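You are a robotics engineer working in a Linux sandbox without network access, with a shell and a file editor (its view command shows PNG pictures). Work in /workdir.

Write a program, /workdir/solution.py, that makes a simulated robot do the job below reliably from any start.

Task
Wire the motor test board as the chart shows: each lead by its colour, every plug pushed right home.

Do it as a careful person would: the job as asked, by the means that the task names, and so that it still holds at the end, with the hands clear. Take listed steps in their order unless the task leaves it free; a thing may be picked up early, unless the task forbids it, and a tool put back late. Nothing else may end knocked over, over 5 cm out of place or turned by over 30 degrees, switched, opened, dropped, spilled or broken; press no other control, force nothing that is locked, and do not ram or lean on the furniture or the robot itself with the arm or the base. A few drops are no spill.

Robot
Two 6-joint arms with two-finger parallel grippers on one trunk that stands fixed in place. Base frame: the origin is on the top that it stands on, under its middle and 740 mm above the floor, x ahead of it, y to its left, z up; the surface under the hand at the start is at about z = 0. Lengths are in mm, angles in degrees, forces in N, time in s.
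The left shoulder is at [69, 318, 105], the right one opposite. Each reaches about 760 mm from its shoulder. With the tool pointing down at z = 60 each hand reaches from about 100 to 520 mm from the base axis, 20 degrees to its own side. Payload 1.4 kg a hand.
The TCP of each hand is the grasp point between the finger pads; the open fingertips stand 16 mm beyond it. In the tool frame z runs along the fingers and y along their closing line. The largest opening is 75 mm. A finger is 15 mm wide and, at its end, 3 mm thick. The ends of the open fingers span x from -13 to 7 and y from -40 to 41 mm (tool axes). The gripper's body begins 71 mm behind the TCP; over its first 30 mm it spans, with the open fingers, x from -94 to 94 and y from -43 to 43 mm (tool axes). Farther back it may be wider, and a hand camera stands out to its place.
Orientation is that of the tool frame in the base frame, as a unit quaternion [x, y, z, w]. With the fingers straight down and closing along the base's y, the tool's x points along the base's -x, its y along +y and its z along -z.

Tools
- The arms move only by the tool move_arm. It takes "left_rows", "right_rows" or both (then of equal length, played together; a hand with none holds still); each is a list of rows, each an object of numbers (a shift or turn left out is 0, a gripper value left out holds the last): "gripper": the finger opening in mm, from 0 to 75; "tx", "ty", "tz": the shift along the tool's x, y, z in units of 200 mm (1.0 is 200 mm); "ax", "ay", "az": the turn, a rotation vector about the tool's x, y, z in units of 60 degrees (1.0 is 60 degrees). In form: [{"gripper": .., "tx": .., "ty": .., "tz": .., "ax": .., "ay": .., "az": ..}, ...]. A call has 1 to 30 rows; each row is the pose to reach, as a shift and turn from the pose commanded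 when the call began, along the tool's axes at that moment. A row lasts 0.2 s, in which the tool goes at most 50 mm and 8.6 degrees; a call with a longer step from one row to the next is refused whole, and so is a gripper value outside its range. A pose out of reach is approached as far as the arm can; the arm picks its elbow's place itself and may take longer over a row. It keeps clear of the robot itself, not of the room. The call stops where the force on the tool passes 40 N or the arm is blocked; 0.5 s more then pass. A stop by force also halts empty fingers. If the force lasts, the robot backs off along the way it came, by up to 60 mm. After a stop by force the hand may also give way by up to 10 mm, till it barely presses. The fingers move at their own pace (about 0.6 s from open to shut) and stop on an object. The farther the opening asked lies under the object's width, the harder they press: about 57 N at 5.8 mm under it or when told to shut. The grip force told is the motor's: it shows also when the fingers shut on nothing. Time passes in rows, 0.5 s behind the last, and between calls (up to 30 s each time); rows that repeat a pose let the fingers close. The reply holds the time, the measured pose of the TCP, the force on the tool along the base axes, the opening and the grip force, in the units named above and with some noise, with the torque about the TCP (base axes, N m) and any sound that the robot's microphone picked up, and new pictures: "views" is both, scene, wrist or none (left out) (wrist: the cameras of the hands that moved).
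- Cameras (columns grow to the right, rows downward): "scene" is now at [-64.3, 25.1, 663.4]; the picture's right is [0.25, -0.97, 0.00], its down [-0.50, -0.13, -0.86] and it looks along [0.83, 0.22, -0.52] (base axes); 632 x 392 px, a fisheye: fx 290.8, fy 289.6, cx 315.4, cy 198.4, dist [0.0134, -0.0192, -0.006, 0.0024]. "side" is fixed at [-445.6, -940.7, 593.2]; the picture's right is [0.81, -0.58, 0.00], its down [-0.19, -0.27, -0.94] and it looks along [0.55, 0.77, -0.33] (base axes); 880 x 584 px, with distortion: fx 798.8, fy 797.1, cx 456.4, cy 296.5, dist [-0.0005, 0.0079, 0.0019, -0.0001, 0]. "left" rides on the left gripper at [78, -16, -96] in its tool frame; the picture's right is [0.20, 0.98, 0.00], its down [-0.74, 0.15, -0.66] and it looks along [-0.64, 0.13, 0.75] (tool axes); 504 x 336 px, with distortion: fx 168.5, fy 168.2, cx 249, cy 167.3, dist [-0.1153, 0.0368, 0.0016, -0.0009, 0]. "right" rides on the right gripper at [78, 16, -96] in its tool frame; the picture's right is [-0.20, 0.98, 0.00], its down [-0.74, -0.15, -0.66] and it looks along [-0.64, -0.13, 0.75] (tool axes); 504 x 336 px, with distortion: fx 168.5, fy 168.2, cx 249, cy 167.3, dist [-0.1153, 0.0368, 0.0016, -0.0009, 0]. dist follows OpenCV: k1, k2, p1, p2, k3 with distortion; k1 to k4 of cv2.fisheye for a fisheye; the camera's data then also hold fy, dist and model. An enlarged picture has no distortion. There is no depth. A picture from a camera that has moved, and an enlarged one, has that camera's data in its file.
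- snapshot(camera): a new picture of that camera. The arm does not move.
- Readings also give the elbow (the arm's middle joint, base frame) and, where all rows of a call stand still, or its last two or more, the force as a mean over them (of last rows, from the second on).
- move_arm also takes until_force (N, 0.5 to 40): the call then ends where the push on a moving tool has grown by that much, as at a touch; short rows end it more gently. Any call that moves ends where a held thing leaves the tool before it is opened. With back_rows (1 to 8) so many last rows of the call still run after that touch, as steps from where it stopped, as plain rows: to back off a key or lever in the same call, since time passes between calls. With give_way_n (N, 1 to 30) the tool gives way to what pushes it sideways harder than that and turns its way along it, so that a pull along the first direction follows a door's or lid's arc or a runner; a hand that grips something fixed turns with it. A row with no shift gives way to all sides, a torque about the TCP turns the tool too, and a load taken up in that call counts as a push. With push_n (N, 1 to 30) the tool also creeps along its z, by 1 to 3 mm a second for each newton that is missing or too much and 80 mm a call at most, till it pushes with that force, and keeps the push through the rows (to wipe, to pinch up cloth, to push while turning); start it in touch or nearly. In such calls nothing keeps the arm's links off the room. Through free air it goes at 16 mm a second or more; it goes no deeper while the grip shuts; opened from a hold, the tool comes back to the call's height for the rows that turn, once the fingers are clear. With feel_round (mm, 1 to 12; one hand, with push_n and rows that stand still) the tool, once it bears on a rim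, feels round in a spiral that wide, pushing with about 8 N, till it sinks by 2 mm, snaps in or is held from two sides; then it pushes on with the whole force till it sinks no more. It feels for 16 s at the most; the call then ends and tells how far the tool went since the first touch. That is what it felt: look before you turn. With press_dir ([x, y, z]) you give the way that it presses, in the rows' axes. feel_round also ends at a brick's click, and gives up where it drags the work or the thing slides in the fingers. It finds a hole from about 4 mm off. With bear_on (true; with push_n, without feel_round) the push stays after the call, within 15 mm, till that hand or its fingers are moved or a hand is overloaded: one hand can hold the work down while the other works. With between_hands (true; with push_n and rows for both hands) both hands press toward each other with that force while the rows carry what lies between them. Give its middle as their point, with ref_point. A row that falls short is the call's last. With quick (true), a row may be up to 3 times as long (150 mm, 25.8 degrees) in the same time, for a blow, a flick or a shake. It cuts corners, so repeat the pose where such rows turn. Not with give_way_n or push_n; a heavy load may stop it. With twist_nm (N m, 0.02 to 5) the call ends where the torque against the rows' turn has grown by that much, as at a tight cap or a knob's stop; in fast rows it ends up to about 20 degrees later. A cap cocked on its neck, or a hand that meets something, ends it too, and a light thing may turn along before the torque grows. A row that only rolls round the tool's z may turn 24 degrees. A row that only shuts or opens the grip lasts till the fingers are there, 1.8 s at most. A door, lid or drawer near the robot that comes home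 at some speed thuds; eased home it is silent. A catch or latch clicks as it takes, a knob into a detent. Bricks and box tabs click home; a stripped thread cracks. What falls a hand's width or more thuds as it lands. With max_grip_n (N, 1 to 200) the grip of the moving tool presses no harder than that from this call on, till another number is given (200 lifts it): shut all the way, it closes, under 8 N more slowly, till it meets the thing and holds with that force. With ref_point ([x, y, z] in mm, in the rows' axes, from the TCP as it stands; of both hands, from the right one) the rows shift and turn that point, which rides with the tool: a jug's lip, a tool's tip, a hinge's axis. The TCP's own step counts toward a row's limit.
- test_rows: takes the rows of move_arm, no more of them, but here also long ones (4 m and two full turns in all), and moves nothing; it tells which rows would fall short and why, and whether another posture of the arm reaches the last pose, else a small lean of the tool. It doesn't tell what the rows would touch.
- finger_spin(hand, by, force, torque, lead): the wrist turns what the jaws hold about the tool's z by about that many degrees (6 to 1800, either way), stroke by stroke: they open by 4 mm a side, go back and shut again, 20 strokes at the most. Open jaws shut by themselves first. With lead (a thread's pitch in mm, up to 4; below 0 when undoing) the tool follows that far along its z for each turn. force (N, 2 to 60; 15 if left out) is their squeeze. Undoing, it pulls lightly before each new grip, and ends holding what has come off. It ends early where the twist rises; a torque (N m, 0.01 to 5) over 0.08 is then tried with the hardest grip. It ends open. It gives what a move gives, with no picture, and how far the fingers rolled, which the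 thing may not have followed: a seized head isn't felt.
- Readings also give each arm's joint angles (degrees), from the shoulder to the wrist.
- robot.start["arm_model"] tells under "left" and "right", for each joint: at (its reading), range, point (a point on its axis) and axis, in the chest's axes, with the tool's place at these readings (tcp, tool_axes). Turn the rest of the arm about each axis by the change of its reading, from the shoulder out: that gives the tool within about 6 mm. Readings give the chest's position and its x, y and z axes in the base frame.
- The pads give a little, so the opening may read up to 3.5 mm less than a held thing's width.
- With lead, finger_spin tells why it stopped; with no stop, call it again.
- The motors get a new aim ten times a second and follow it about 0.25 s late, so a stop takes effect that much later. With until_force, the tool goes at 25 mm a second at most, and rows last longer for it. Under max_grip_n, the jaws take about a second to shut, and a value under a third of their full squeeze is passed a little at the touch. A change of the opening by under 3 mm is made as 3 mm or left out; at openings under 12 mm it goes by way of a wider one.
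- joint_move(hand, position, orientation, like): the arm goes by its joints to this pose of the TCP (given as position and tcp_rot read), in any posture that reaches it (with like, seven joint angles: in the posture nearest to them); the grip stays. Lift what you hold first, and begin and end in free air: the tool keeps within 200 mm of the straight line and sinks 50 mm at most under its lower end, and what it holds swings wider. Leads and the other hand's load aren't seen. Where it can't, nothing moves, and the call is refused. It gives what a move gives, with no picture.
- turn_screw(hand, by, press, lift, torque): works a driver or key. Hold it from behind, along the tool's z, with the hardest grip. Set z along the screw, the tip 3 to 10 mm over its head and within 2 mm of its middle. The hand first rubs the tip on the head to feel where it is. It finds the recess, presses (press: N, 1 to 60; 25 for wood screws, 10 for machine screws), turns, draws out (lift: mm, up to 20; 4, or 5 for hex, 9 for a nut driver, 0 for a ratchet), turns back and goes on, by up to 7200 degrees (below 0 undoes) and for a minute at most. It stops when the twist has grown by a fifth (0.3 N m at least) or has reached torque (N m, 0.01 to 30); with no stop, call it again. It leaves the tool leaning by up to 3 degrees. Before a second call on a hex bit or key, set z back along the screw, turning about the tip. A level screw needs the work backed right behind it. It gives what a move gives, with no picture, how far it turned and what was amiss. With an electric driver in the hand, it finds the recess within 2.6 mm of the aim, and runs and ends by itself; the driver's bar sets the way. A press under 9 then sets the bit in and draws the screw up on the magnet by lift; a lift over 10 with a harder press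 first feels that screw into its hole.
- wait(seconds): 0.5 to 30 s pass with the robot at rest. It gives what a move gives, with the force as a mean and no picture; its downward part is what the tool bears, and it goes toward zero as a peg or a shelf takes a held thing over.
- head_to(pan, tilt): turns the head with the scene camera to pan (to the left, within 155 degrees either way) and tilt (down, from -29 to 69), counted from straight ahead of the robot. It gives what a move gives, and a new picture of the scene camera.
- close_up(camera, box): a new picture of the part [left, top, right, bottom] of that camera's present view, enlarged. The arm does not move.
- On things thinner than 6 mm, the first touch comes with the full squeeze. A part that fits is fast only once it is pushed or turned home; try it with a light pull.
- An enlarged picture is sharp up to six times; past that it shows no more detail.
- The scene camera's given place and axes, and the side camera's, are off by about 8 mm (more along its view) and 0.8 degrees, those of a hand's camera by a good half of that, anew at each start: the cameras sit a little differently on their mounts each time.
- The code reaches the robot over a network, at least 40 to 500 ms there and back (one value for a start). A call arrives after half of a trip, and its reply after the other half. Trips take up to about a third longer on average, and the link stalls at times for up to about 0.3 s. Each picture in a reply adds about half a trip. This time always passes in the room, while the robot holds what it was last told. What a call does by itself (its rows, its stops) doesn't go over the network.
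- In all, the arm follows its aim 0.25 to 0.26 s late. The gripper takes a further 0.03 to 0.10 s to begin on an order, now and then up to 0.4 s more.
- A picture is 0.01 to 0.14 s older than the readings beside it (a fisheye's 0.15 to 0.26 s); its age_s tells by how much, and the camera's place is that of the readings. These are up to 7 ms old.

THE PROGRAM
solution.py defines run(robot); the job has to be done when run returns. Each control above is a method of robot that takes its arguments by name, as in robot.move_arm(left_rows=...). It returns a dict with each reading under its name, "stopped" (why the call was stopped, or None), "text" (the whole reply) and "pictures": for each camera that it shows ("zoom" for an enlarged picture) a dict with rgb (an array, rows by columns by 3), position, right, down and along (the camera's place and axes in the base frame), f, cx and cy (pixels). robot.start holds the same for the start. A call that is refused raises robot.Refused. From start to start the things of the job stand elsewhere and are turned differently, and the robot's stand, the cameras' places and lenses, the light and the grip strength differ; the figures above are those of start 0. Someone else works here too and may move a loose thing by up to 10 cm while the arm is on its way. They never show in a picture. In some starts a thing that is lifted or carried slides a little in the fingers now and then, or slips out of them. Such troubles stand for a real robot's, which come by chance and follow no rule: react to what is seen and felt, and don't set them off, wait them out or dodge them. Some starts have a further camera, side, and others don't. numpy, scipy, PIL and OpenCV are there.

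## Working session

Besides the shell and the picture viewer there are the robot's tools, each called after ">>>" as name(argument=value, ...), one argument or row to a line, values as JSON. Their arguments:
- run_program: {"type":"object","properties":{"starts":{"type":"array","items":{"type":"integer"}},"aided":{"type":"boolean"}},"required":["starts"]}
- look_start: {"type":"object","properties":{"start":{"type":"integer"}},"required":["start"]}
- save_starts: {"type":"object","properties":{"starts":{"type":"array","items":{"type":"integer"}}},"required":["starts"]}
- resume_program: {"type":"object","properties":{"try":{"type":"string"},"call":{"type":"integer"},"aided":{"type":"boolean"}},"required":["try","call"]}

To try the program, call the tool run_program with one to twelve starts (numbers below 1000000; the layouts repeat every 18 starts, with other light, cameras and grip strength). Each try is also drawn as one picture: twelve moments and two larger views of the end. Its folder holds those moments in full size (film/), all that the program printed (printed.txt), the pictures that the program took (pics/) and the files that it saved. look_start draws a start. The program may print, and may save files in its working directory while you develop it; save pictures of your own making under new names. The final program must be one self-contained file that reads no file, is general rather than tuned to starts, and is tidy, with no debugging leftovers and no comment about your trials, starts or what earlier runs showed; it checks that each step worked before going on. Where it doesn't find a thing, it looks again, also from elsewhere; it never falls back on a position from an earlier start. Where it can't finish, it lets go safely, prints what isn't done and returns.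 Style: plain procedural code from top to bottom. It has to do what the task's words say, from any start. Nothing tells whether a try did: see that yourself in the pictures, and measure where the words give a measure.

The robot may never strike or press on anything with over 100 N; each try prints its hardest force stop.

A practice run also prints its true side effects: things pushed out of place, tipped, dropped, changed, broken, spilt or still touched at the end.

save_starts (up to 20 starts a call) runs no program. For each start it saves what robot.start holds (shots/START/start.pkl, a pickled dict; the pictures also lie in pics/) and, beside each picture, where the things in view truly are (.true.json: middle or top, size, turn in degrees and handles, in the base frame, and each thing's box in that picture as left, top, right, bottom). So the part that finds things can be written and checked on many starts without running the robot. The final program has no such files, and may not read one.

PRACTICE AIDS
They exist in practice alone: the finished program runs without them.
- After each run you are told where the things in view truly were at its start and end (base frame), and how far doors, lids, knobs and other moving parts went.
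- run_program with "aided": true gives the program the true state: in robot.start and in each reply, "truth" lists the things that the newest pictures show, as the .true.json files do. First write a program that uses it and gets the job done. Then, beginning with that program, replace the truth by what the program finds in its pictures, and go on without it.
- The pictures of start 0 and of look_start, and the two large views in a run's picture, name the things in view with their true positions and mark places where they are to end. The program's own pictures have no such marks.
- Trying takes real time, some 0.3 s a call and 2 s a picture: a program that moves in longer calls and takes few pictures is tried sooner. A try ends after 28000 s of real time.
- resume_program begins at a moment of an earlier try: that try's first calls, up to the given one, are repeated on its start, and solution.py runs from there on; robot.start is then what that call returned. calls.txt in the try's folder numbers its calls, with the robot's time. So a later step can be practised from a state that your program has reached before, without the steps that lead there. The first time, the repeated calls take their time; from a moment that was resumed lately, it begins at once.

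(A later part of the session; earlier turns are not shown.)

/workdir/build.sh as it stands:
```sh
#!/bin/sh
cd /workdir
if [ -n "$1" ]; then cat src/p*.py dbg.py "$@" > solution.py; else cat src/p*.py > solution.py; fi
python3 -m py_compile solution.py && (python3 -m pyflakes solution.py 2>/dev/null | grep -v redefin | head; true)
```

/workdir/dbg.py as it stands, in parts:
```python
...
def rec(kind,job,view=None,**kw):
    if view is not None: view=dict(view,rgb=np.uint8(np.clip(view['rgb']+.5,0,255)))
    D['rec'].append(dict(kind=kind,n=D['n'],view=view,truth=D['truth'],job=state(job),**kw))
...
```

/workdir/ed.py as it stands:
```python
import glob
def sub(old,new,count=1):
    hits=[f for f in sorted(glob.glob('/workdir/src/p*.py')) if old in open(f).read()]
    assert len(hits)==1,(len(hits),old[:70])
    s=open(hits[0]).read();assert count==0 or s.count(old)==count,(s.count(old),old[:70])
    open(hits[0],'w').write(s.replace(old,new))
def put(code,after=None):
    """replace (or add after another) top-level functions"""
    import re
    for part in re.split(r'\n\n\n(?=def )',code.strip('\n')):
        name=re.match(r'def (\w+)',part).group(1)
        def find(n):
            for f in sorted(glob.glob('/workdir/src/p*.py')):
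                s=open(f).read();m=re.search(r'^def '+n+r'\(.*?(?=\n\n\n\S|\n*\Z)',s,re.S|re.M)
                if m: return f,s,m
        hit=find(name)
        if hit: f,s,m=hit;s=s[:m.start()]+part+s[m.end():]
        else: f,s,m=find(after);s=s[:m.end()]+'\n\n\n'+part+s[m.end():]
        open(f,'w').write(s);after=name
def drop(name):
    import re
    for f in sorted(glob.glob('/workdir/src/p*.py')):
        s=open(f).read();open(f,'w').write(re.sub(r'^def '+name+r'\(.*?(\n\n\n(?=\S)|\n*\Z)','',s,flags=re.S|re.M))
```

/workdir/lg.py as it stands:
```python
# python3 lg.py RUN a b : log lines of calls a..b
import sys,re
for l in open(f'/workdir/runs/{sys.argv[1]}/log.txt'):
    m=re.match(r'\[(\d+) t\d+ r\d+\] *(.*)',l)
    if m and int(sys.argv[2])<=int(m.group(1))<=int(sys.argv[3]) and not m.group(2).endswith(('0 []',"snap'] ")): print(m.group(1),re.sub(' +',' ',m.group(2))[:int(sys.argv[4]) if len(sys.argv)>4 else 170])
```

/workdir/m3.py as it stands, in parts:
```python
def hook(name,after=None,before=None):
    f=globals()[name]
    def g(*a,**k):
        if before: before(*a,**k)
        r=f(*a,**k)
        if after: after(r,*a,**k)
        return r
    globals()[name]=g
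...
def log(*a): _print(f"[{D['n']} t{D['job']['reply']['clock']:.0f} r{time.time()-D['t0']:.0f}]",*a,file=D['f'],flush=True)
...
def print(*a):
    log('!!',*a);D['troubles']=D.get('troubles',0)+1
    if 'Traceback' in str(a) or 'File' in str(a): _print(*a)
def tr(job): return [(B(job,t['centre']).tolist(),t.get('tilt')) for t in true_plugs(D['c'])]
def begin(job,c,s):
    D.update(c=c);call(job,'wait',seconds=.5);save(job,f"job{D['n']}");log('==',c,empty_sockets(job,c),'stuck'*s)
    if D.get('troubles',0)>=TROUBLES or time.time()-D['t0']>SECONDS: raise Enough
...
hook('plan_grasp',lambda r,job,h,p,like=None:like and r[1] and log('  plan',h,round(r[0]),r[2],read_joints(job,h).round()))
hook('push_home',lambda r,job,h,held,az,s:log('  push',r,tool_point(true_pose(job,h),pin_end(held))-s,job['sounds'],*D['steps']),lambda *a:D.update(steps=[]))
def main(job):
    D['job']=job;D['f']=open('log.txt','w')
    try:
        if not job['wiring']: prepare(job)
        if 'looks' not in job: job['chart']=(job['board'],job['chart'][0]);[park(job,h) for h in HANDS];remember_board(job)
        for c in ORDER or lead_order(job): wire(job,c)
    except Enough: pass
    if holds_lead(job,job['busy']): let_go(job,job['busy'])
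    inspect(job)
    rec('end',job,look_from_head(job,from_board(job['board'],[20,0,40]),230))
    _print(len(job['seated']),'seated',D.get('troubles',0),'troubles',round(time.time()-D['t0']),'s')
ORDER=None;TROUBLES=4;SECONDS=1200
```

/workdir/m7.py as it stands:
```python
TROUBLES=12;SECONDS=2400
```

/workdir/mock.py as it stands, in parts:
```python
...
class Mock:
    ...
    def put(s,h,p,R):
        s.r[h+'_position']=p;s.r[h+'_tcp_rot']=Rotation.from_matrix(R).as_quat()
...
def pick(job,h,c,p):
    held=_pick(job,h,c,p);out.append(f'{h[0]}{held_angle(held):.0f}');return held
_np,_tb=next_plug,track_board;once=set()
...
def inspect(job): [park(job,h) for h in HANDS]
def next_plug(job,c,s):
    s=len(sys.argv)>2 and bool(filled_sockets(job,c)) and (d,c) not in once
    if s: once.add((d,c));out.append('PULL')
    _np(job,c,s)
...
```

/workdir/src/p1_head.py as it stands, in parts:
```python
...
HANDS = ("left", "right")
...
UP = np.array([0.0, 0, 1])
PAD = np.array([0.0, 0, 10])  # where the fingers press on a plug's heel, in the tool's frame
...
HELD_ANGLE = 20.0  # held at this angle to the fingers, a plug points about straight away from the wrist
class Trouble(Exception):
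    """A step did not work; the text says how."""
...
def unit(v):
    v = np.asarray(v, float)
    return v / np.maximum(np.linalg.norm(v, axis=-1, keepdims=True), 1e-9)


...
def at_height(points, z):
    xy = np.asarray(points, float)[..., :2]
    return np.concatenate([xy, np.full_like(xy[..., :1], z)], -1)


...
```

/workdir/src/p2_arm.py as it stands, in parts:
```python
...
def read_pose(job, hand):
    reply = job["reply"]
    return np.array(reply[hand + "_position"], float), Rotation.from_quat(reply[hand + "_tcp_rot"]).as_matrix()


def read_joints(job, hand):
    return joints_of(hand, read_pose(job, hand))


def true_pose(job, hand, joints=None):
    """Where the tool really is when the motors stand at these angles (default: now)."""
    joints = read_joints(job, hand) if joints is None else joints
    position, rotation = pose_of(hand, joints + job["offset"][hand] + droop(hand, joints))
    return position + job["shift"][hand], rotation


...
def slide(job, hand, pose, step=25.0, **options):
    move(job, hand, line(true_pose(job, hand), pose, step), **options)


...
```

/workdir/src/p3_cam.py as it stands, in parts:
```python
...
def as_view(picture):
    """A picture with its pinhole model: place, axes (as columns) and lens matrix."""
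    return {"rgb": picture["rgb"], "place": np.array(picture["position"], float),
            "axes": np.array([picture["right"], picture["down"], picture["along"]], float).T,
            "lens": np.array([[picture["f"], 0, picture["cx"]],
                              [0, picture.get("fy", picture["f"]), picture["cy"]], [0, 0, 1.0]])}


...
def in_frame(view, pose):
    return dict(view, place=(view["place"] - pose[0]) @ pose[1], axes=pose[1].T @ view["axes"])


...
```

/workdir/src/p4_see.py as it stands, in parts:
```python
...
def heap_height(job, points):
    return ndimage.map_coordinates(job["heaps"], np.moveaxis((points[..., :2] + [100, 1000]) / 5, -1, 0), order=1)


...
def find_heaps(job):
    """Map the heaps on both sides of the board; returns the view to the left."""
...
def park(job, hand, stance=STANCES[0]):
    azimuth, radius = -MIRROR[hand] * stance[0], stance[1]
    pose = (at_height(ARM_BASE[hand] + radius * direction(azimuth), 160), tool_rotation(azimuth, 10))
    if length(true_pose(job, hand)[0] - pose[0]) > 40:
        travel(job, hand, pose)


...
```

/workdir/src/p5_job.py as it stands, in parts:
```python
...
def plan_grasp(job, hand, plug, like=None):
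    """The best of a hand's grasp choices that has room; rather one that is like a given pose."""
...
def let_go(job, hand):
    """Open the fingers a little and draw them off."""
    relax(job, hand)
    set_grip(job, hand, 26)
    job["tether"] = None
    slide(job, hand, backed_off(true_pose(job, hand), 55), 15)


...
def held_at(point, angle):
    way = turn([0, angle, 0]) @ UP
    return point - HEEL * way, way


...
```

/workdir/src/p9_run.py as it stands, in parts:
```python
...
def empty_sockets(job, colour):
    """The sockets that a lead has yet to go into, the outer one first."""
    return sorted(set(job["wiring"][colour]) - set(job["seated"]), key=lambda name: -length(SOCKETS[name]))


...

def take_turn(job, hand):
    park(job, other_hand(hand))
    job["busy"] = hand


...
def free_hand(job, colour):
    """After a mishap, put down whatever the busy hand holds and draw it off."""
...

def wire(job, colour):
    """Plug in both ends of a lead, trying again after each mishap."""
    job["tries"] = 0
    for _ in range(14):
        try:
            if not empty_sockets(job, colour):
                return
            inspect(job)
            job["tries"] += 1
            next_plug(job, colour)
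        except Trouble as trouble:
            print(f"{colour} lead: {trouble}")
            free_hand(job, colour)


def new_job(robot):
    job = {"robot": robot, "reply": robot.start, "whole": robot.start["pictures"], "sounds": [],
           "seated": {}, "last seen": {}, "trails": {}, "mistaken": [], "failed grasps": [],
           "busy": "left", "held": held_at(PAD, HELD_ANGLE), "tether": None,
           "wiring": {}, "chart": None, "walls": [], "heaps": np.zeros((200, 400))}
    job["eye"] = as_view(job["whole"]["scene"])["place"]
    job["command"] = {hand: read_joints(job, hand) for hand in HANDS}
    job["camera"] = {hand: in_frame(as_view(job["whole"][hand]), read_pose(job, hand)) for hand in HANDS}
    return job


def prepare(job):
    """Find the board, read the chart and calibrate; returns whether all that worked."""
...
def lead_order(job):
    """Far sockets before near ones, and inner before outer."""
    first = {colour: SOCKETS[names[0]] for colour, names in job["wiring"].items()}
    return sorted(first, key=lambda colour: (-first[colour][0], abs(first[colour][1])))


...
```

```bash
cd /workdir && cat > e51.py <<'E'
from ed import *
put('''
def draw_from_heap(job, colour, plugs):
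    """Draw a little at a lead that runs into a cloth right behind a plug, to see that the cloth stays behind.

    Returns whether there was such a plug.
    """
    for plug in plugs:
        way = unit(at_height(plug[1], 0))
        track = plug[0] + np.arange(25, -76, -5)[:, None] * way
        covered = (heap_height(job, track) > 0).sum()
        if not 0 < covered <= 11:
            continue
        hand = min(HANDS, key=lambda each: plan_grasp(job, each, plug)[0])
        take_turn(job, hand)
        held = pick(job, hand, colour, plug)
        rotation = true_pose(job, hand)[1]
        for shift in (75 * UP, 45 * way + 8 * UP):
            slide(job, hand, (plug[0] + shift - rotation @ held[0], rotation), 15)
        let_go(job, hand)
        park(job, hand)
        find_heaps(job)
        if (heap_height(job, track) > 0).sum() > covered + 4:
            job["caught"].add(colour)
            raise Trouble("it is caught in a cloth and would drag it out of place")
        job["last seen"][colour] = [plug[0]]
        return True
    return False
''','take_turn')
put('''
def wire(job, colour):
    """Plug in both ends of a lead, trying again after each mishap."""
    job["tries"] = 0
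    for _ in range(14):
        try:
            if colour in job["caught"] or not empty_sockets(job, colour):
                return
            inspect(job)
            job["tries"] += 1
            next_plug(job, colour)
        except Trouble as trouble:
            print(f"{colour} lead: {trouble}")
            free_hand(job, colour)


def new_job(robot):
    job = {"robot": robot, "reply": robot.start, "whole": robot.start["pictures"],
           "wiring": {}, "chart": None, "walls": [], "heaps": np.zeros((200, 400)),
           "seated": {}, "snapped": 0, "seated looks": {}, "last seen": {}, "caught": set(),
           "trails": {}, "mistaken": [], "failed grasps": [], "failed hands": {},
           "busy": "left", "held": held_at(PAD, HELD_ANGLE), "tether": None}
    job["eye"] = as_view(job["whole"]["scene"])["place"]
    job["command"] = {hand: read_joints(job, hand) for hand in HANDS}
    job["camera"] = {hand: in_frame(as_view(job["whole"][hand]), read_pose(job, hand)) for hand in HANDS}
    return job
''')
s=open('m3.py').read()
s=s.replace("def begin(job,c,s):","def begin(job,c):").replace("'stuck'*s)","job['tries'])").replace("job['sounds'],","job['snapped'],")
s=s.replace("def main(job):","hook('draw_from_heap',lambda r,job,c,p:r and log('  drawn from heap'))\nhook('note_heaps',lambda r,job,v:rec('end',job,v))\ndef main(job):")
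s=s.replace("        for c in ORDER or lead_order(job): wire(job,c)\n","        for k in range(2):\n            for c in ORDER or lead_order(job): wire(job,c)\n            inspect(job)\n")
open('m3.py','w').write(s)
E
python3 e51.py; echo "TROUBLES=12;SECONDS=2700" > m7.py; ./build.sh m3.py m7.py; cat mock.py | head -40; OMP_NUM_THREADS=1 timeout 500 python3 mock.py 046_start0 2>&1 | tail -8
```

```text
# kinematic smoke test: python3 mock.py [run prefix]
import sys,io,os
exec(open('off.py').read())
class Mock:
    class Refused(Exception): pass
    def __init__(s,job): s.job=job;s.r=dict(job['reply']);s.start=s.r;s.n=0;s.bad=0
    def rep(s,**k): s.n+=1;return dict(s.r,stopped=None,**{'text':''}|k)
    def put(s,h,p,R):
        s.r[h+'_position']=p;s.r[h+'_tcp_rot']=Rotation.from_matrix(R).as_quat()
    def move_arm(s,left_rows=None,right_rows=None,**k):
        h='left' if left_rows else 'right';rows=left_rows or right_rows;s.r['clock']+=.2*len(rows)+.7
        s.put(h,*pose_of(h,s.job['command'][h]))
        if 'gripper' in rows[0]: s.r[h+'_opening']=max(10.5,rows[0]['gripper'])
        return s.rep(text='heard: pop' if sys._getframe(3).f_code.co_name=='pull_out' else 'heard: snap')
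    def joint_move(s,hand,position,orientation,like): s.put(hand,position,Rotation.from_quat(orientation).as_matrix());return s.rep()
    def wait(s,**k): return s.rep()
    def head_to(s,**k): return s.rep(pictures=s.job['whole'])
    def close_up(s,camera,box): return s.rep(pictures={'zoom':s.job['whole'][camera]})
def touch_and_look(job,h,held,c,v,s,az,side): travel(job,h,upright_pose(held,az,s+12*UP));return held,s
_find,_fit,_put,_lay,_pick=find_plugs,fit_held,put_down,lay_other_plug,pick
def find_plugs(job,view,c,near,rad):
    _find(job,view,c,near,min(rad,60));return [(p,1) for p in W[c] if length(p[0]-near)<rad+100]
_tri=triangulate_plugs
def triangulate_plugs(job,views,c,near,rad):
    _tri(job,views,c,near,rad);return [(p,1) for p in W[c] if length(p[0]-near)<rad+100]
def fit_held(v,c,held,*a): _fit(v,c,held,*a);return held,.5
def put_down(job,h,held,c,t):
    _put(job,h,held,c,t);p=job['last seen'][c][0];W[c]=[(p,unit(at_height(true_pose(job,h)[1]@held[1],0)))];out.append(f'put{to_board(job["board"],p)[:2].astype(int)}')
def lay_other_plug(job,h,c,s):
    _lay(job,h,c,s);p=job['last seen'][c][0];W[c]=[(p,unit(at_height(p-socket_place(job['board'],s[0]),0)))];out.append(f'lay{to_board(job["board"],p)[:2].astype(int)}')
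def pick(job,h,c,p):
    held=_pick(job,h,c,p);out.append(f'{h[0]}{held_angle(held):.0f}');return held
_np,_tb=next_plug,track_board;once=set()
def track_board(job): b=job['board'];v=_tb(job);job['board']=b;return v
def inspect(job): [park(job,h) for h in HANDS]
def next_plug(job,c,s):
    s=len(sys.argv)>2 and bool(filled_sockets(job,c)) and (d,c) not in once
    if s: once.add((d,c));out.append('PULL')
    _np(job,c,s)
for d in sorted(glob.glob('runs/'+sys.argv[1]+'*')):
Traceback (most recent call last):
  File "/workdir/mock.py", line 52, in <module>
    for c in lead_order(job): out.append('| '+c);wire(job,c)
                                                 ~~~~^^^^^^^
  File "<string>", line 1878, in wire
TypeError: next_plug() missing 1 required positional argument: 's'
```

```bash
cd /workdir && python3 - <<'E'
s=open('mock.py').read()
s=s.replace("def next_plug(job,c,s):","def next_plug(job,c):").replace("out.append('PULL')\n    _np(job,c,s)","out.append('PULL');job['tries']=5\n    _np(job,c)")
s=s.replace("else 'heard: snap')","else 'heard: snap' if sys._getframe(3).f_code.co_name=='push_home' else '')")
open('mock.py','w').write(s)
E
sed -n 40,56p mock.py; OMP_NUM_THREADS=1 timeout 550 python3 mock.py 047_start3 2>&1 | tail -8
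```

```text
for d in sorted(glob.glob('runs/'+sys.argv[1]+'*')):
    job,_=pickle.load(open(min(glob.glob(d+'/job*.pkl'),key=lambda f:int(f.split('job')[1][:-4])),'rb'))
    job['robot']=Mock(job);job['robot'].start=dict(job['reply'],pictures=job['whole'])
    for k,v in new_job(job['robot']).items(): job.setdefault(k,v)
    import json
    if isinstance(job['chart'],list): job['chart']=(job['board'],job['chart'][0])
    remember_board(job)
    T=sum((json.load(open(f))['things'] for f in glob.glob(f"shots/{int(d.split('start')[1])%18}/pics/*scene.true.json")),[]);W={}
    for c in COLOURS:
        l=[np.array(t['centre']) for t in T if t['name']==c+' lead'][0];P=[np.array(t['centre']) for t in T if t['name']==c+' plug'] or [l+[0,82,3]]
        W[c]=[(p,unit(at_height(np.mean(P,0)-l,0))) for p in P]
    t0=time.time();out=[];job['last seen']['red']=[socket_place(job['board'],'B')];search_by_hand(job,'red');job['last seen'].clear()
    for c in lead_order(job): out.append('| '+c);wire(job,c)
    print(d[5:],job['board'],len(job['seated']),round(job['reply']['clock']),f'cpu {time.time()-t0:.0f}',*out)
047_start3 [332.7 -27.4  -0.1] 12 1089 cpu 81 | yellow l92 lay[ 15 149] l76 | green r91 r78 lay[  15 -149] r76 | blue l79 lay[131 263] l79 | white r76 put[ 100 -320] r80 lay[ 131 -263] r80 | black l80 lay[-142   46] r79 | red l75 lay[-183  -10] l81
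```

>>> run_program(
  starts=[20,29,30,22],
  aided=true,
)

```text
start 20: the program ran to its end; ended at 1403 s after 1015 calls; force stops 0; side effects: none; picture: runs/050_start20/film.png
truly, at the start (base frame, mm): red lead middle [209.0, 579.0, 3.0]; red plug middle [214.0, 494.0, 6.0], turned 17.0 degrees; red plug middle [254.0, 507.0, 6.0], turned -162.0 degrees; black lead middle [293.0, 634.0, 3.0]; black plug middle [293.0, 549.0, 6.0], turned 14.0 degrees; black plug middle [333.0, 560.0, 6.0], turned -165.0 degrees; blue lead middle [470.0, 516.0, 3.0]; blue plug middle [445.0, 435.0, 6.0], turned -3.0 degrees; blue plug middle [487.0, 433.0, 6.0], turned 178.0 degrees; yellow lead middle [586.0, 600.0, 3.0]; yellow plug middle [531.0, 535.0, 6.0], turned -27.0 degrees; yellow plug middle [569.0, 517.0, 6.0], turned 154.0 degrees; green lead middle [472.0, -463.0, 3.0]; green plug middle [425.0, -393.0, 6.0], turned -160.0 degrees; green plug middle [465.0, -379.0, 6.0], turned 19.0 degrees; white lead middle [625.0, -414.0, 3.0]
truly, at the end (base frame, mm): red lead middle [232.0, 64.0, 61.0]; red plug middle [241.0, 17.0, 44.0], turned 98.0 degrees; red plug middle [254.0, 146.0, 44.0], turned 118.0 degrees; black lead middle [290.0, -2.0, 67.0]; black plug middle [235.0, -50.0, 44.0], turned 100.0 degrees; black plug middle [317.0, 49.0, 44.0], turned -58.0 degrees; blue lead middle [414.0, 110.0, 101.0]; blue plug middle [366.0, 123.0, 44.0], turned 81.0 degrees; blue plug middle [443.0, 151.0, 44.0], turned 134.0 degrees; yellow lead middle [420.0, 47.0, 79.0]; yellow plug middle [436.0, 75.0, 46.0], turned 159.0 degrees; yellow plug middle [361.0, 73.0, 44.0], turned -150.0 degrees; green lead middle [418.0, -5.0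, 61.0]; green plug middle [428.0, 0.0, 44.0], turned 17.0 degrees; green plug middle [356.0, 17.0, 44.0], turned -110.0 degrees; white lead middle [402.0, -23.0, 86.0]
12 seated 2 troubles 2265 s

start 29: the program ran to its end; ended at 1816 s after 1323 calls; force stops 1, the hardest at 40 N; side effects: none; picture: runs/050_start29/film.png
truly, at the start (base frame, mm): red lead middle [114.0, 802.0, 3.0]; red plug middle [90.0, 721.0, 6.0], turned -3.0 degrees; red plug middle [132.0, 720.0, 6.0], turned 178.0 degrees; black lead middle [305.0, 745.0, 3.0]; black plug middle [258.0, 675.0, 6.0], turned -20.0 degrees; black plug middle [298.0, 661.0, 6.0], turned 161.0 degrees; blue lead middle [391.0, 702.0, 3.0]; blue plug middle [355.0, 625.0, 6.0], turned -11.0 degrees; blue plug middle [396.0, 617.0, 6.0], turned 170.0 degrees; yellow lead middle [498.0, 742.0, 3.0]; yellow plug middle [455.0, 669.0, 6.0], turned -17.0 degrees; yellow plug middle [495.0, 658.0, 6.0], turned 164.0 degrees; green lead middle [378.0, -185.0, 3.0]; green plug middle [355.0, -103.0, 6.0], turned -178.0 degrees; green plug middle [397.0, -103.0, 6.0], turned 1.0 degrees; white lead middle [538.0, -276.0, 3.0]
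truly, at the end (base frame, mm): red lead middle [221.0, 282.0, 62.0]; red plug middle [206.0, 225.0, 44.0], turned 171.0 degrees; red plug middle [207.0, 356.0, 44.0], turned -96.0 degrees; black lead middle [268.0, 210.0, 62.0]; black plug middle [207.0, 158.0, 44.0], turned 160.0 degrees; black plug middle [279.0, 265.0, 44.0], turned -166.0 degrees; blue lead middle [372.0, 365.0, 107.0]; blue plug middle [395.0, 379.0, 44.0], turned -144.0 degrees; blue plug middle [321.0, 343.0, 44.0], turned -57.0 degrees; yellow lead middle [391.0, 319.0, 61.0]; yellow plug middle [395.0, 303.0, 44.0], turned -156.0 degrees; yellow plug middle [321.0, 293.0, 44.0], turned -24.0 degrees; green lead middle [373.0, 196.0, 71.0]; green plug middle [395.0, 227.0, 45.0], turned -38.0 degrees; green plug middle [321.0, 237.0, 44.0], turned -171.0 degrees; white lead middle [354.0, 148.0, 53.0]
12 seated 9 troubles 2694 s

start 30: the program ran to its end; ended at 1784 s after 1228 calls; force stops 1, the hardest at 372 N; side effects: none; picture: runs/050_start30/film.png
truly, at the start (base frame, mm): red lead middle [189.0, 728.0, 3.0]; red plug middle [164.0, 647.0, 6.0], turned -4.0 degrees; red plug middle [205.0, 645.0, 6.0], turned 178.0 degrees; black lead middle [262.0, 633.0, 3.0]; black plug middle [267.0, 549.0, 6.0], turned 17.0 degrees; black plug middle [307.0, 562.0, 6.0], turned -162.0 degrees; blue lead middle [389.0, 639.0, 3.0]; blue plug middle [347.0, 566.0, 6.0], turned -16.0 degrees; blue plug middle [387.0, 554.0, 6.0], turned 165.0 degrees; yellow lead middle [465.0, 583.0, 3.0]; yellow plug middle [478.0, 500.0, 6.0], turned 22.0 degrees; yellow plug middle [516.0, 516.0, 6.0], turned -157.0 degrees; green lead middle [428.0, -284.0, 3.0];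 green plug middle [381.0, -214.0, 6.0], turned -160.0 degrees; green plug middle [421.0, -200.0, 6.0], turned 19.0 degrees; white lead middle [497.0, -357.0, 3.0]
truly, at the end (base frame, mm): red lead middle [189.0, 728.0, 3.0]; red plug middle [164.0, 647.0, 6.0], turned -4.0 degrees; red plug middle [205.0, 645.0, 6.0], turned 178.0 degrees; black lead middle [262.0, 633.0, 3.0]; black plug middle [267.0, 549.0, 6.0], turned 17.0 degrees; black plug middle [307.0, 562.0, 6.0], turned -162.0 degrees; blue lead middle [333.0, 231.0, 101.0]; blue plug middle [276.0, 230.0, 44.0], turned 94.0 degrees; blue plug middle [347.0, 272.0, 44.0], turned -164.0 degrees; yellow lead middle [195.0, 445.0, 4.0]; yellow plug middle [302.0, 460.0, 9.0], turned 173.0 degrees; yellow plug middle [87.0, 440.0, 10.0], turned 114.0 degrees; green lead middle [316.0, 119.0, 55.0]; green plug middle [286.0, 123.0, 46.0], turned 119.0 degrees; green plug middle [360.0, 121.0, 44.0], turned 14.0 degrees; white lead middle [388.0, -6.0, 36.0]
5 seated 11 troubles 2712 s

start 22: the program ran to its end; ended at 1511 s after 949 calls; force stops 0; side effects: none; picture: runs/050_start22/film.png
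truly, at the start (base frame, mm): red lead middle [209.0, 629.0, 3.0]; red plug middle [157.0, 562.0, 6.0], turned -24.0 degrees; red plug middle [195.0, 545.0, 6.0], turned 157.0 degrees; black lead middle [292.0, 651.0, 3.0]; black plug middle [277.0, 568.0, 6.0], turned 3.0 degrees; black plug middle [320.0, 571.0, 6.0], turned -173.0 degrees; blue lead middle [287.0, 553.0, 3.0]; blue plug middle [317.0, 474.0, 6.0], turned 34.0 degrees; blue plug middle [351.0, 498.0, 6.0], turned -144.0 degrees; yellow lead middle [547.0, 502.0, 3.0]; yellow plug middle [532.0, 419.0, 6.0], turned 4.0 degrees; yellow plug middle [574.0, 422.0, 6.0], turned -175.0 degrees; green lead middle [376.0, -387.0, 3.0]; green plug middle [377.0, -304.0, 7.0], turned -57.0 degrees; green plug middle [420.0, -313.0, 6.0], turned 165.0 degrees; white lead middle [590.0, -499.0, 3.0]
truly, at the end (base frame, mm): red lead middle [256.0, 89.0, 60.0]; red plug middle [247.0, 38.0, 44.0], turned 13.0 degrees; red plug middle [238.0, 167.0, 44.0], turned 123.0 degrees; black lead middle [289.0, 32.0, 77.0]; black plug middle [252.0, -30.0, 44.0], turned 98.0 degrees; black plug middle [316.0, 83.0, 44.0], turned 33.0 degrees; blue lead middle [411.0, 155.0, 106.0]; blue plug middle [424.0, 205.0, 44.0], turned -173.0 degrees; blue plug middle [353.0, 164.0, 44.0], turned 89.0 degrees; yellow lead middle [414.0, 121.0, 73.0]; yellow plug middle [356.0, 114.0, 44.0], turned 170.0 degrees; yellow plug middle [430.0, 129.0, 44.0], turned -46.0 degrees; green lead middle [382.0, -363.0, 3.0]; green plug middle [387.0, -267.0, 8.0], turned -59.0 degrees; green plug middle [429.0, -306.0, 6.0], turned 169.0 degrees; white lead middle [417.0, 23.0, 90.0]
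10 seated 8 troubles 2272 s
```

```bash
cd /workdir; cat ev.py | head -20; python3 ev.py 050
```

```text
# python3 ev.py RUNPREFIX : one line per attempt
import glob,re,sys
for d in sorted(glob.glob(f'runs/{sys.argv[1]}*/log.txt')):
    print('#',d[5:-8]);cur=[];out=[]
    for l in open(d):
        m=re.match(r'\[(\d+) t\d+ r\d+\] *(.*)',l)
        if not m: continue
        n,t=m.groups();t=re.sub(' +',' ',t)
        if t.startswith('=='): cur=[n+':'+t.split()[1][:3]+str(t.count(',')+1)];out.append(cur)
        elif t.startswith('picked'): cur.append(t.split()[1][0]+t.split()[-2])
        elif t.startswith('put down'): cur.append('put')
        elif t.startswith('pulled'): cur.append('PULL')
        elif t.startswith('ste 1'): cur.append('hov'+('0' if '[] T' in t else ''))
        elif t.startswith('swung'): cur.append('sw')
        elif t.startswith('touch'): cur.append('t')
        elif t.startswith('down'): cur[-1]+='.'
        elif t.startswith('push'): cur.append('OK' if 'True' in t else 'push-')
        elif t.startswith('board moved'): cur.append('BOARD'+t[11:])
        elif t.startswith('>>') and 'pull_out' not in t and 'snap' not in t: cur.append('<'+re.sub(r'stopped in row \d+ \(\w+ hand\): |heard: ','',t[5:])[:16]+'>')
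        elif t.startswith('!!'): cur.append('!'+t.split(': ',1)[-1].replace('the plug ','').replace('the ','')[:22])
# 050_start20
75:yel2 l97 sw t. OK | 142:yel1 !fingers did not close  | 164:yel1 !fingers did not close  | 185:yel1 hov l112 put | 221:yel1 l89 sw t. OK | 286:gre2 r79 sw t. OK | 347:gre1 r79 put | 368:gre1 r65 sw t. OK | 424:blu2 l79 sw t. OK | 487:blu1 l91 sw t. OK | 548:whi2 r-43 put | 588:whi2 r67 sw t. OK | 643:whi1 r112 put | 664:whi1 r94 sw t. OK | 718:bla2 l76 sw t. OK | 795:bla1 r76 sw t. OK | 858:red2 l76 sw t. OK | 925:red1 l75 put | 950:red1 l73 sw t. OK
# 050_start22
74:yel2 l81 <thud', 'the held> !stopped in row 8 (left | 98:yel2 l71 !cannot be stood up put | 128:yel2 hov l62 sw t. OK | 187:yel1 l81 !cannot be stood up put | 223:yel1 l51 sw t. OK | 280:gre2 r100 !it is caught in a clot | 316:blu2 l79 put | 343:blu2 l78 sw t. OK | 399:blu1 l62 sw t. OK | 459:whi2 r84 !has slipped in fingers put | 502:whi2 r79 sw t. OK | 564:whi1 r96 sw t. OK | 619:bla2 l63 sw t. OK | 678:bla1 r71 sw t. OK | 730:red2 l83 sw t. OK | 795:red1 l72 !cannot be stood up put | 827:red1 l76 !cannot be stood up put | 857:red1 hov l75 !cannot be stood up put | 891:red1 l76 sw t. OK
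# 050_start29
75:yel2 l121 put | 99:yel2 l80 sw t. OK | 160:yel1 l-87 put | 181:yel1 !fingers did not close  | 209:yel1 hov l79 <the held thing l> !stopped in row 2 (left | 256:yel1 l43 !cannot be stood up put | 291:yel1 PULL t. OK | 332:yel1 !fingers did not close  | 355:yel1 !fingers did not close  | 377:yel1 hov !fingers did not close  | 406:yel1 !fingers did not close  | 428:yel1 PULL t. OK | 468:yel1 l-83 put | 496:yel1 l94 sw t. OK | 552:gre2 l96 put | 584:gre2 l96 sw t. OK | 644:gre1 l102 put | 669:gre1 l78 <the force on the> !stopped in row 1 (left put | 706:gre1 hov l58 sw t. OK | 761:blu2 l90 sw t. OK | 829:blu1 l91 sw t. OK | 883:whi2 !fingers did not close  | 914:whi2 r60 put | 936:whi2 hov l95 sw t. OK | 1004:whi1 l79 sw t. OK | 1066:bla2 l93 sw t. OK | 1142:bla1 l87 sw t. OK | 1197:red2 l92 sw t. OK | 1259:red1 l68 sw t. OK
# 050_start30
75:yel2 l80 sw t. OK | 129:yel1 !is not where it seemed | 162:yel1 hov !fingers did not close  | 198:yel1 hov r80 put | 229:yel1 l-106 put | 251:yel1 PULL t. OK | 293:yel1 !fingers did not close  | 313:yel1 hov l91 put | 343:yel1 hov l83 <the held thing l> !stopped in row 1 (left | 387:yel1 l45 put | 425:yel1 PULL t. OK | 463:yel1 hov <the held thing l> !stopped in row 1 (left | 496:yel1 l71 put | 535:yel1 hov l92 sw <the force on the> !stopped in row 3 (left BOARD [-25.4 44.9 13. ] | 580:gre2 r79 put BOARD [ 0.2 -1.5 0. ] | 610:gre2 <pop'] ['pick', '> !fingers did not close  BOARD [-14. -52.1 -8.6] !has come out of socket | 632:gre2 hov !fingers did not close  | 666:gre2 !fingers did not close  | 693:gre2 r75 sw t. OK | 757:gre1 l29 put | 786:gre1 l59 put | 810:gre1 hov l56 put | 838:gre1 l57 put | 865:gre1 PULL t. OK | 907:gre1 r69 put | 938:gre1 l80 sw t. push-. OK | 1003:blu2 l83 sw t. OK | 1061:blu1 l87 sw t. OK | 1117:whi2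 r61 sw sw t. OK | 1196:whi1 r97 !cannot be stood up put | 1224:whi1
```

```bash
cd /workdir && python3 lg.py 050_start20 75 222 190 | grep -v "held\|swung\|down\|push\|snap\|touch"; echo; python3 lg.py 050_start30 535 582 260; grep -h shut runs/050_start*/log.txt | sed 's/.*shut//' | tr -s ' ' | tr '\n' ';'
```

```text
75 == yellow ['B', '2'] 1
77 see 360 [([166, 501, 7], -112, 0.66), ([205, 487, 7], -112, 0.65)]
79 see 180 [([205, 484, 6], -114, 0.87), ([166, 498, 6], -114, 0.85)]
81 anchor left [ 0.5 1.6 -1.8 -0.1 0.6 0.5]
86 ste 55 [([198, 491, 5], -116, 89, 1.07), ([159, 505, 5], -116, 89, 1.05)] T [([177, 503, 6], 90), ([217, 489, 6], 90)]
86 plan left 133 28 [-35. 50. 47. 63. 79. 49.]
90 shut 9.8 [-1.8 -0.6 -1.6]
91 picked left [-1.1 0. 11.4] 97 9.8
93 laid [ 17 150 30]
142 == yellow ['2'] 1
144 see 180 [([76, 108, 21], 123, 0.52)]
150 ste 55 [([76, 112, 22], 117, 71, 0.74)] T [([88, 111, 20], 73)]
150 plan left 29 28 [ 37. 22. 90. 55. 105. -21.]
157 shut 0.0 [-1.5 2. 7.2]
157 !! yellow lead: the fingers did not close on the plug alone
157 free 0.0 2.1/-1 6.5/11 12.3/17 14.2/19 19.1/21 20.8/25
164 == yellow ['2'] 2
166 see 180 [([76, 111, 21], 124, 0.51)]
168 see 180 [([76, 111, 21], 123, 0.52)]
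174 ste 55 [([75, 113, 21], 116, 72, 0.71)] T [([89, 113, 20], 74)]
174 plan left 368 28 [ 36. 8. 109. 37. 109. 1.]
178 shut 0.0 [0.9 1.9 2.5]
178 !! yellow lead: the fingers did not close on the plug alone
178 free 0.0 2.1/-1 6.5/11 12.3/17 14.2/19 19.1/21 20.8/25
185 == yellow ['2'] 3
191 ste 170 [([78, 114, 19], 113, 69, 0.58), ([171, 23, 60], -30, 84, 0.33), ([99, 72, 28], 122, 86, 0.31)] T [([128, 38, 46], 3), ([90, 115, 20], 74)]
194 see 180 [([78, 113, 21], 116, 0.52)]
200 ste 55 [([79, 116, 19], 114, 78, 0.75)] T [([90, 115, 20], 74)]
200 plan left 476 22 [ 40. 21. 94. 53. 118. 2.]
206 ste 55 [([79, 116, 18], 117, 80, 0.77)] T [([90, 115, 20], 74)]
206 plan left 474 22 [ 18. -9. 131. 18. 75. -31.]
211 shut 10.5 [-9.8 -0.1 -2.7]
212 picked left [-24.7 0. 23.1] 112 9.8
221 == yellow ['2'] 4

535 == yellow ['2'] 3
541 ste 170 [([116, 206, 6], 96, 79, 0.5)] T [([124, 208, 7], 84)]
547 ste 55 [([118, 206, 5], 93, 82, 0.87)] T [([124, 208, 7], 84)]
547 plan left 22 28 [ -7. 15. 101. 63. 82. -91.]
551 shut 10.4 [-2.7 0.9 0. ]
552 picked left [-0.8 0. 10.9] 92 10.4
556 held [ 1. 0.5 11.2] 93.0 exp 92.2 0.78 10.4 [([123, 41, 45], 3), ([82, 34, 54], 59)]
570 swung at [59 30 21] 0 25,17,0.2,12.5 18,18,0.7,12.5 13,26,0.7,12.5 12,29,0.9,12.5 11,30,1.3,12.5 10,30,1.6,12.5 9,30,1.8,12.5 5,29,1.5,12.7
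571 held [ 1.8 1.9 12.3] 34.6 exp 24.0 0.56 9.6 [([123, 41, 45], 2), ([75, 35, 56], 12)]
572 >> ['stopped in row 3 (left hand): the force on the tool passed its limit at 372 N (the readings are from after the stop); the commanded pose is now the measured one'] ['touch_and_look', 'travel']
572 anchor left [ 1.8 -14.2 17.1 -9.6 -2.6 -21. ]
573 !! yellow lead: stopped in row 3 (left hand): the force on the tool passed its limit at 372 N (the readings are from after the stop); the commanded pose is now the measured one
573 free 0.3 25,17,0.2,12.5 18,18,0.7,12.5 13,26,0.7,12.5 12,29,0.9,12.5 11,30,1.3,12.5 10,30,1.6,12.5 9,30,1.8,12.5 5,29,1.5,12.7
579 board moved [-25.4 44.9 13. ]
580 == green ['C', '3'] 1
 9.8 [-1.8 -0.6 -1.6]; 0.0 [-1.5 2. 7.2]; 0.0 [0.9 1.9 2.5]; 10.5 [-9.8 -0.1 -2.7]; 9.8 [-2. -0.9 -3.5]; 10.5 [-0.1 0.9 -0.2]; 10.1 [-0.5 -0.7 -2. ]; 10.5 [-2.9 -1.6 -4.4]; 10.5 [-1.3 -0.7 -0.9]; 10.1 [-1.8 1.3 -2.4]; 10.1 [-1.8 0. -0.9]; 10.1 [-0.8 -0.5 0.7]; 9.8 [-1.5 -0.3 -1.2]; 10.1 [-2.2 0.7 -3.7]; 10.5 [ 1.6 -1. 0.5]; 10.1 [-3.7 -1.2 -0.6]; 10.5 [ 1.9 -0.5 0.8]; 10.1 [-2.4 0.9 -0.8]; 10.1 [-3.9 0.5 -1.6]; 10.3 [ 0.6 0.1 -2.7]; 9.8 [ 1.8 -0.7 1.4]; 9.8 [-2.1 -0.4 -3. ]; 9.8 [-0.3 0.1 2.5]; 10.3 [-1.3 1.3 -1.9]; 10.3 [ 1. -0.4 -1.3]; 10.3 [-0.1 -0.5 -0.3]; 10.3 [-0.7 1.5 0.5]; 10.1 [-0.5 1.8 0. ]; 10.3 [-1.3 -0.9 -3.4]; 10.1 [ 0. 0.3 -1.4]; 9.8 [-1.8 1.4 -1.6]; 10.3 [-0.8 -1.2 0.6]; 10.1 [-0.8 -0.2 -0.8]; 10.3 [-2.2 -0.5 1.6]; 9.8 [1.2 0.1 3.2]; 9.8 [-1.9 -1.7 3.1]; 9.8 [-0.9 -1.5 3. ]; 10.1 [-2.2 -1.3 1. ]; 10.4 [-0.3 -1.1 -0.3]; 10.4 [ 1.5 -0.1 0.2]; 9.5 [4.4 8.4 0.4]; 0.0 [2.5 3.4 6.4]; 10.5 [-4.4 -0.7 3. ]; 9.8 [-0.2 1.6 3.5]; 10.1 [-1.3 -0.2 -0.1]; 0.8 [ 1.9 -0.8 5.7]; 0.0 [ 1. -1.2 6.2]; 0.7 [ 0.2 -1.7 6.9]; 0.7 [ 2.4 -5.4 11.1]; 9.9 [ 0.1 0.6 -0.5]; 9.9 [0.6 0.7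 0.2]; 10.5 [0.5 1.2 0.2]; 10.2 [ 2.1 -0.2 3.8]; 9.9 [0.5 0.5 1.4]; 9.9 [1.9 0.7 3. ]; 10.4 [-0.8 2.9 0.7]; 10.2 [-1.5 -0.4 -3.1]; 10.5 [ 0.9 0.5 -0. ]; 9.9 [-1.1 0.5 1. ]; 0.0 [0. 0.7 3.2]; 9.8 [-1.2 0.3 0.9]; 9.9 [-0.4 -0.2 1.5]; 9.9 [ 0.9 -0.3 0.9]; 10.5 [-2.6 0.4 1.3]; 9.9 [-0.4 -2.2 2.6]; 10.5 [-3.1 -0.1 1.9]; 9.9 [-1.9 -1.3 -1.2]; 10.4 [-0.3 1.8 -3.1]; 0.0 [ 1.7 -3.3 6.7]; 10.1 [-1.7 -0.7 6.2]; 9.9 [ 3.4 -5.2 1.1]; 10.1 [1.2 0.9 0.2]; 0.0 [-1.9 -1.9 5.5]; 9.9 [2.1 1.8 3.4]; 9.9 [-0.3 1.4 -0.7]; 6.2 [ 0. -1.1 3.9]; 10.1 [-1.2 0.7 0.1]; 1.6 [-1.7 1.5 4.7]; 10.4 [-2.7 0.9 0. ]; 10.4 [-1.6 0. -1.3]; 9.9 [-1.1 1.1 -1.3]; 5.7 [-1.1 0.7 6.5]; 5.7 [-1.8 -1.5 5.7]; 5.7 [-2.1 -1.1 5.2]; 6.0 [-2.5 0.3 6.1]; 10.1 [-1.7 1.9 -0.9]; 9.9 [-2.2 0.5 4.8]; 10.1 [-0.7 0.1 -1.5]; 10.4 [-0.2 -1.1 -2. ]; 10.1 [-1.7 0.6 -2.2]; 10.4 [-0.2 -1.1 -2.4]; 10.1 [-2.5 -1.5 -2. ];
```

```bash
cd /workdir && cat tails.py | head -30; python3 tails.py 047 | cut -c1-1500; echo; python3 tails.py 050 | cut -c1-1500; cat show.py | head -30
```

```text
from off import *
import re
for d in sorted(glob.glob(f'runs/{sys.argv[1]}*/log.txt')):
    L=open(d).read().split('\n');b=np.array(re.search(r'cal \S+ \[(.*?)\]',' '.join(L)).group(1).split(),float);laid=None;state=0
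    for l in L:
        if '==' in l: c=l.split()[4];socks=eval(l[l.index('[',5):l.rindex(']')+1]) if state!=1 or 1 else socks;first=socks[0] if len(socks)==2 else first
        if 'picked' in l or 'pulled' in l: hand=l.split()[4]
        if 'laid' in l: laid=np.array(l[l.rindex('[')+1:-1].split(),float);state=1
        if '!!' in l and state==1: state=0
        if 'touch az' in l: az=int(l.split()[5])
        if 'push True' in l and state==1: state=2;S=np.array([*SOCKETS[first],0.]);h=hand;f=first
        if 'ste 55 [(' in l and state==2:
            p,hd,tilt,q=eval(l[l.index('[(') :l.index(' T ')])[0];w=heading(laid-S);rel=(np.array(p)-S)@turn([0,0,w]);state=0
            print(d[14:-8],c[:3],f,h[0],'trail',round(w),'exit',round(az-b[2]),'| along',round(rel[0]),'side',round(rel[1]),'z',p[2],'pin',round(wrap(hd-b[2]-w)),'tilt',tilt,p[:2],q)
11 yel B l trail 133 exit 1 | along 174 side -37 z 9 pin 18 tilt 78 [26, 191] 0.62
11 gre C l trail -131 exit -12 | along 180 side 30 z 8 pin -15 tilt 85 [19, -193] 1.09
2 yel B l trail 132 exit -25 | along 164 side -51 z 5 pin -5 tilt 74 [45, 194] 0.73
2 gre C r trail -132 exit 46 | along 141 side 56 z 16 pin 10 tilt 64 [63, -180] 0.8
2 blu A l trail 78 exit -16 | along 170 side -39 z 5 pin -21 tilt 90 [189, 272] 0.46
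2 whi D r trail -114 exit 38 | along 69 side 21 z 5 pin -60 tilt 79 [107, -186] 0.74
3 yel B l trail 132 exit -37 | along 158 side -59 z 7 pin -17 tilt 68 [54, 195] 0.74
3 gre C r trail -132 exit 31 | along 129 side 73 z 14 pin 20 tilt 61 [84, -183] 0.96
3 blu A l trail 72 exit -29 | along 109 side -3 z 5 pin 41 tilt 82 [152, 217] 0.88
3 whi D r trail -84 exit 22 | along 159 side 33 z 5 pin 26 tilt 90 [166, -269] 0.88
3 bla FUSE OUT r trail -84 exit 39 | along 113 side 65 z 5 pin 33 tilt 86 [5, -213] 0.9
3 red BATTERY l trail -138 exit -50 | along 128 side 7 z 9 pin -19 tilt 85 [-162, -1] 1.09
5 yel B l trail 98 exit -6 | along 199 side -51 z 6 pin -17 tilt 83 [140, 242] 0.91
5 gre C l trail -130 exit -20 | along 144 side -4 z 18 pin -4 tilt 81 [20, -145] 1.06
5 blu A l trail 121 exit 6 | along 176 side 14 z 5 pin 29 tilt 92 [13, 257] 0.96
5 whi D l trail -160 exit -70 | along 161 side 25 z 8 pin 0 tilt 83 [-27, -191] 0.87
5 bla FUSE OUT l trail 175 exit -52 | along 65 side 74 z 5 pin -14 tilt 81 [-143, -177] 0.95
5 red BATTERY l trail 62 exit 66 | along 16 side -127 z 35 pin -178 tilt 76 [47, 44] 0.49

20 yel B l trail 131 exit -25 | along 82 side -19 z 22 pin -9 tilt 71 [76, 112] 0.74
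20 gre C r trail -132 exit 46 | along 152 side 64 z 8 pin 21 tilt 72 [61, -194] 1.04
20 blu A l trail 78 exit -15 | along 110 side -32 z 5 pin 27 tilt 89 [171, 215] 0.96
20 whi D r trail -78 exit 39 | along 89 side 28 z 5 pin -58 tilt 90 [161, -196] 0.72
20 bla FUSE OUT l trail -145 exit -54 | along 95 side 48 z 5 pin 3 tilt 81 [-122, -202] 0.75
20 red BATTERY l trail 66 exit -34 | along 125 side -20 z 7 pin 29 tilt 73 [-2, 195] 0.85
22 yel B l trail 68 exit -28 | along 119 side 31 z 21 pin 18 tilt 59 [132, 160] 0.76
22 blu A l trail 74 exit -18 | along 82 side -19 z 7 pin 42 tilt 57 [157, 187] 0.88
22 whi D r trail -100 exit 32 | along 89 side 35 z 8 pin -54 tilt 67 [135, -208] 0.69
22 bla FUSE OUT l trail -148 exit -63 | along 154 side 69 z 8 pin 19 tilt 87 [-166, -248] 0.85
22 red BATTERY l trail 68 exit -40 | along 128 side -34 z 9 pin 18 tilt 70 [8, 195] 0.81
29 yel B l trail 132 exit 2 | along 142 side 30 z 17 pin 30 tilt 87 [-2, 123] 0.6
29 yel B l trail -131 exit 2 | along 156 side -61 z 22 pin 21 tilt 71 [-33, -38] 0.4
29 yel B l trail 12 exit 2 | along 160 side -4 z 5 pin -4 tilt 92 [273, 68] 0.84
29 gre C l trail -131 exit -12 | along 183 side 24 z 6 pin -20 tilt 85 [13, -191] 1.1
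29 blu A l trail 108 exit 14 | along 97 side 5 z 5 pin 40 tilt 93 [81, 205] 0.74
29 whi D l trail -120 exit -24 | along 189 side 24 z 8 pin 13 tilt 89 [43, -290] 0.95
29 bla FUSE OUT l trail -173 exit -44 | along 71 side 82 z 8 pin 2 tilt 92 [-133, -197] 0.93
29 red BATTERY l trail 139 exit 62 | along 167 side -44 z 9 pin 15 tilt 80 [-168, 233] 1.06
30 yel B l trail -132 exit -18 | along 173 side 44 z 20 pin -12 tilt 67 [32, -120] 0.79
30 yel B l trail 120 exit -18 | along 158 side -30 z 7 pin 42 tilt 83 [64, 190] 0.84
30 yel B l trail 96 exit -18 | along 154 side 30 z 5 pin 75 tilt 91 [71, 188] 0.84
30 gre C r trail 116 exit 60 | along 218 side -58 z 12 pin -21 tilt 47 [74, 184] 0.64
30 gre C l trail -131 exit -12 | along 186 side 25 z 5 pin -19 tilt 82 [14, -195] 1.08
30 blu A l trail 85 exit -6 | along 133 side -24 z 5 pin 33 tilt 93 [151, 245] 0.74
30 whi D r trail -77 exit 49 | along 93 side 0 z 5 pin -40 tilt 83 [138, -204] 0.92
# python3 show.py RUN:n,n,... ... : recorded views at/before these calls
from off import *
ims=[]
for a in sys.argv[1:]:
    run,ns=a.split(':');R=[r for r in recs(run) if r['dir']==run]
    for n in ns.split(','):
        kind={'h':'hand','e':'head','d':'held','b':'board','z':'end'}[n[0]];r=[r for r in R if r['kind']==kind and r['n']<=int(n[1:])][-1];v=r['view'];job=r['job']
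        im=bgr(v);g=min(2.2,110/np.median(im));im=np.uint8(np.clip(im*max(g,1),0,255));txt=''
        if 'other' in r:
            o=dict(r['other'],rgb=np.float32(r['other']['rgb']));i2=np.uint8(np.clip(bgr(o)*max(g,1),0,255))
            for p,q in triangulate_plugs(job,[o,v],r['colour'],r['near'],r['radius']): draw_plug(im,v,p);draw_plug(i2,o,p);txt+=f' {q:.2f}'
            im=np.hstack([i2,im])
        elif kind in('hand','head'):
            for p,q in find_plugs(job,v,r['colour'],r['near'],r['radius']): draw_plug(im,v,p);txt+=f' {q:.2f}'
            cv2.drawMarker(im,tuple(np.int32(to_pixel(v,r['near']))),(0,255,255),0,10)
        if kind=='held':
            f,c=fit_held([v],r['colour'],r['held'],3,8);draw_plug(im,v,f);txt=f' {held_angle(f):.0f} {c:.2f}'
        im=cv2.resize(im,None,fx=(k:=int(os.environ.get('H',280))/im.shape[0]),fy=k,interpolation=cv2.INTER_AREA);cv2.putText(im,f"{run[9:]}/{r['n']}{txt}",(3,16),0,.55,(0,255,255),2);ims.append(im)
rows=[[]]
for im in ims:
    if sum(i.shape[1] for i in rows[-1])+im.shape[1]>1700: rows.append([])
    rows[-1].append(im)
rows=[np.hstack(r) for r in rows];W=max(r.shape[1] for r in rows)
cv2.imwrite('v/a.png',np.vstack([np.pad(r,((0,0),(0,W-r.shape[1]),(0,0))) for r in rows]))
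```

```bash
cd /workdir && H=280 python3 show.py 050_start30:h547,d556,d571,b534,b579,h775,h800,h828
```

```text
(no output)
```

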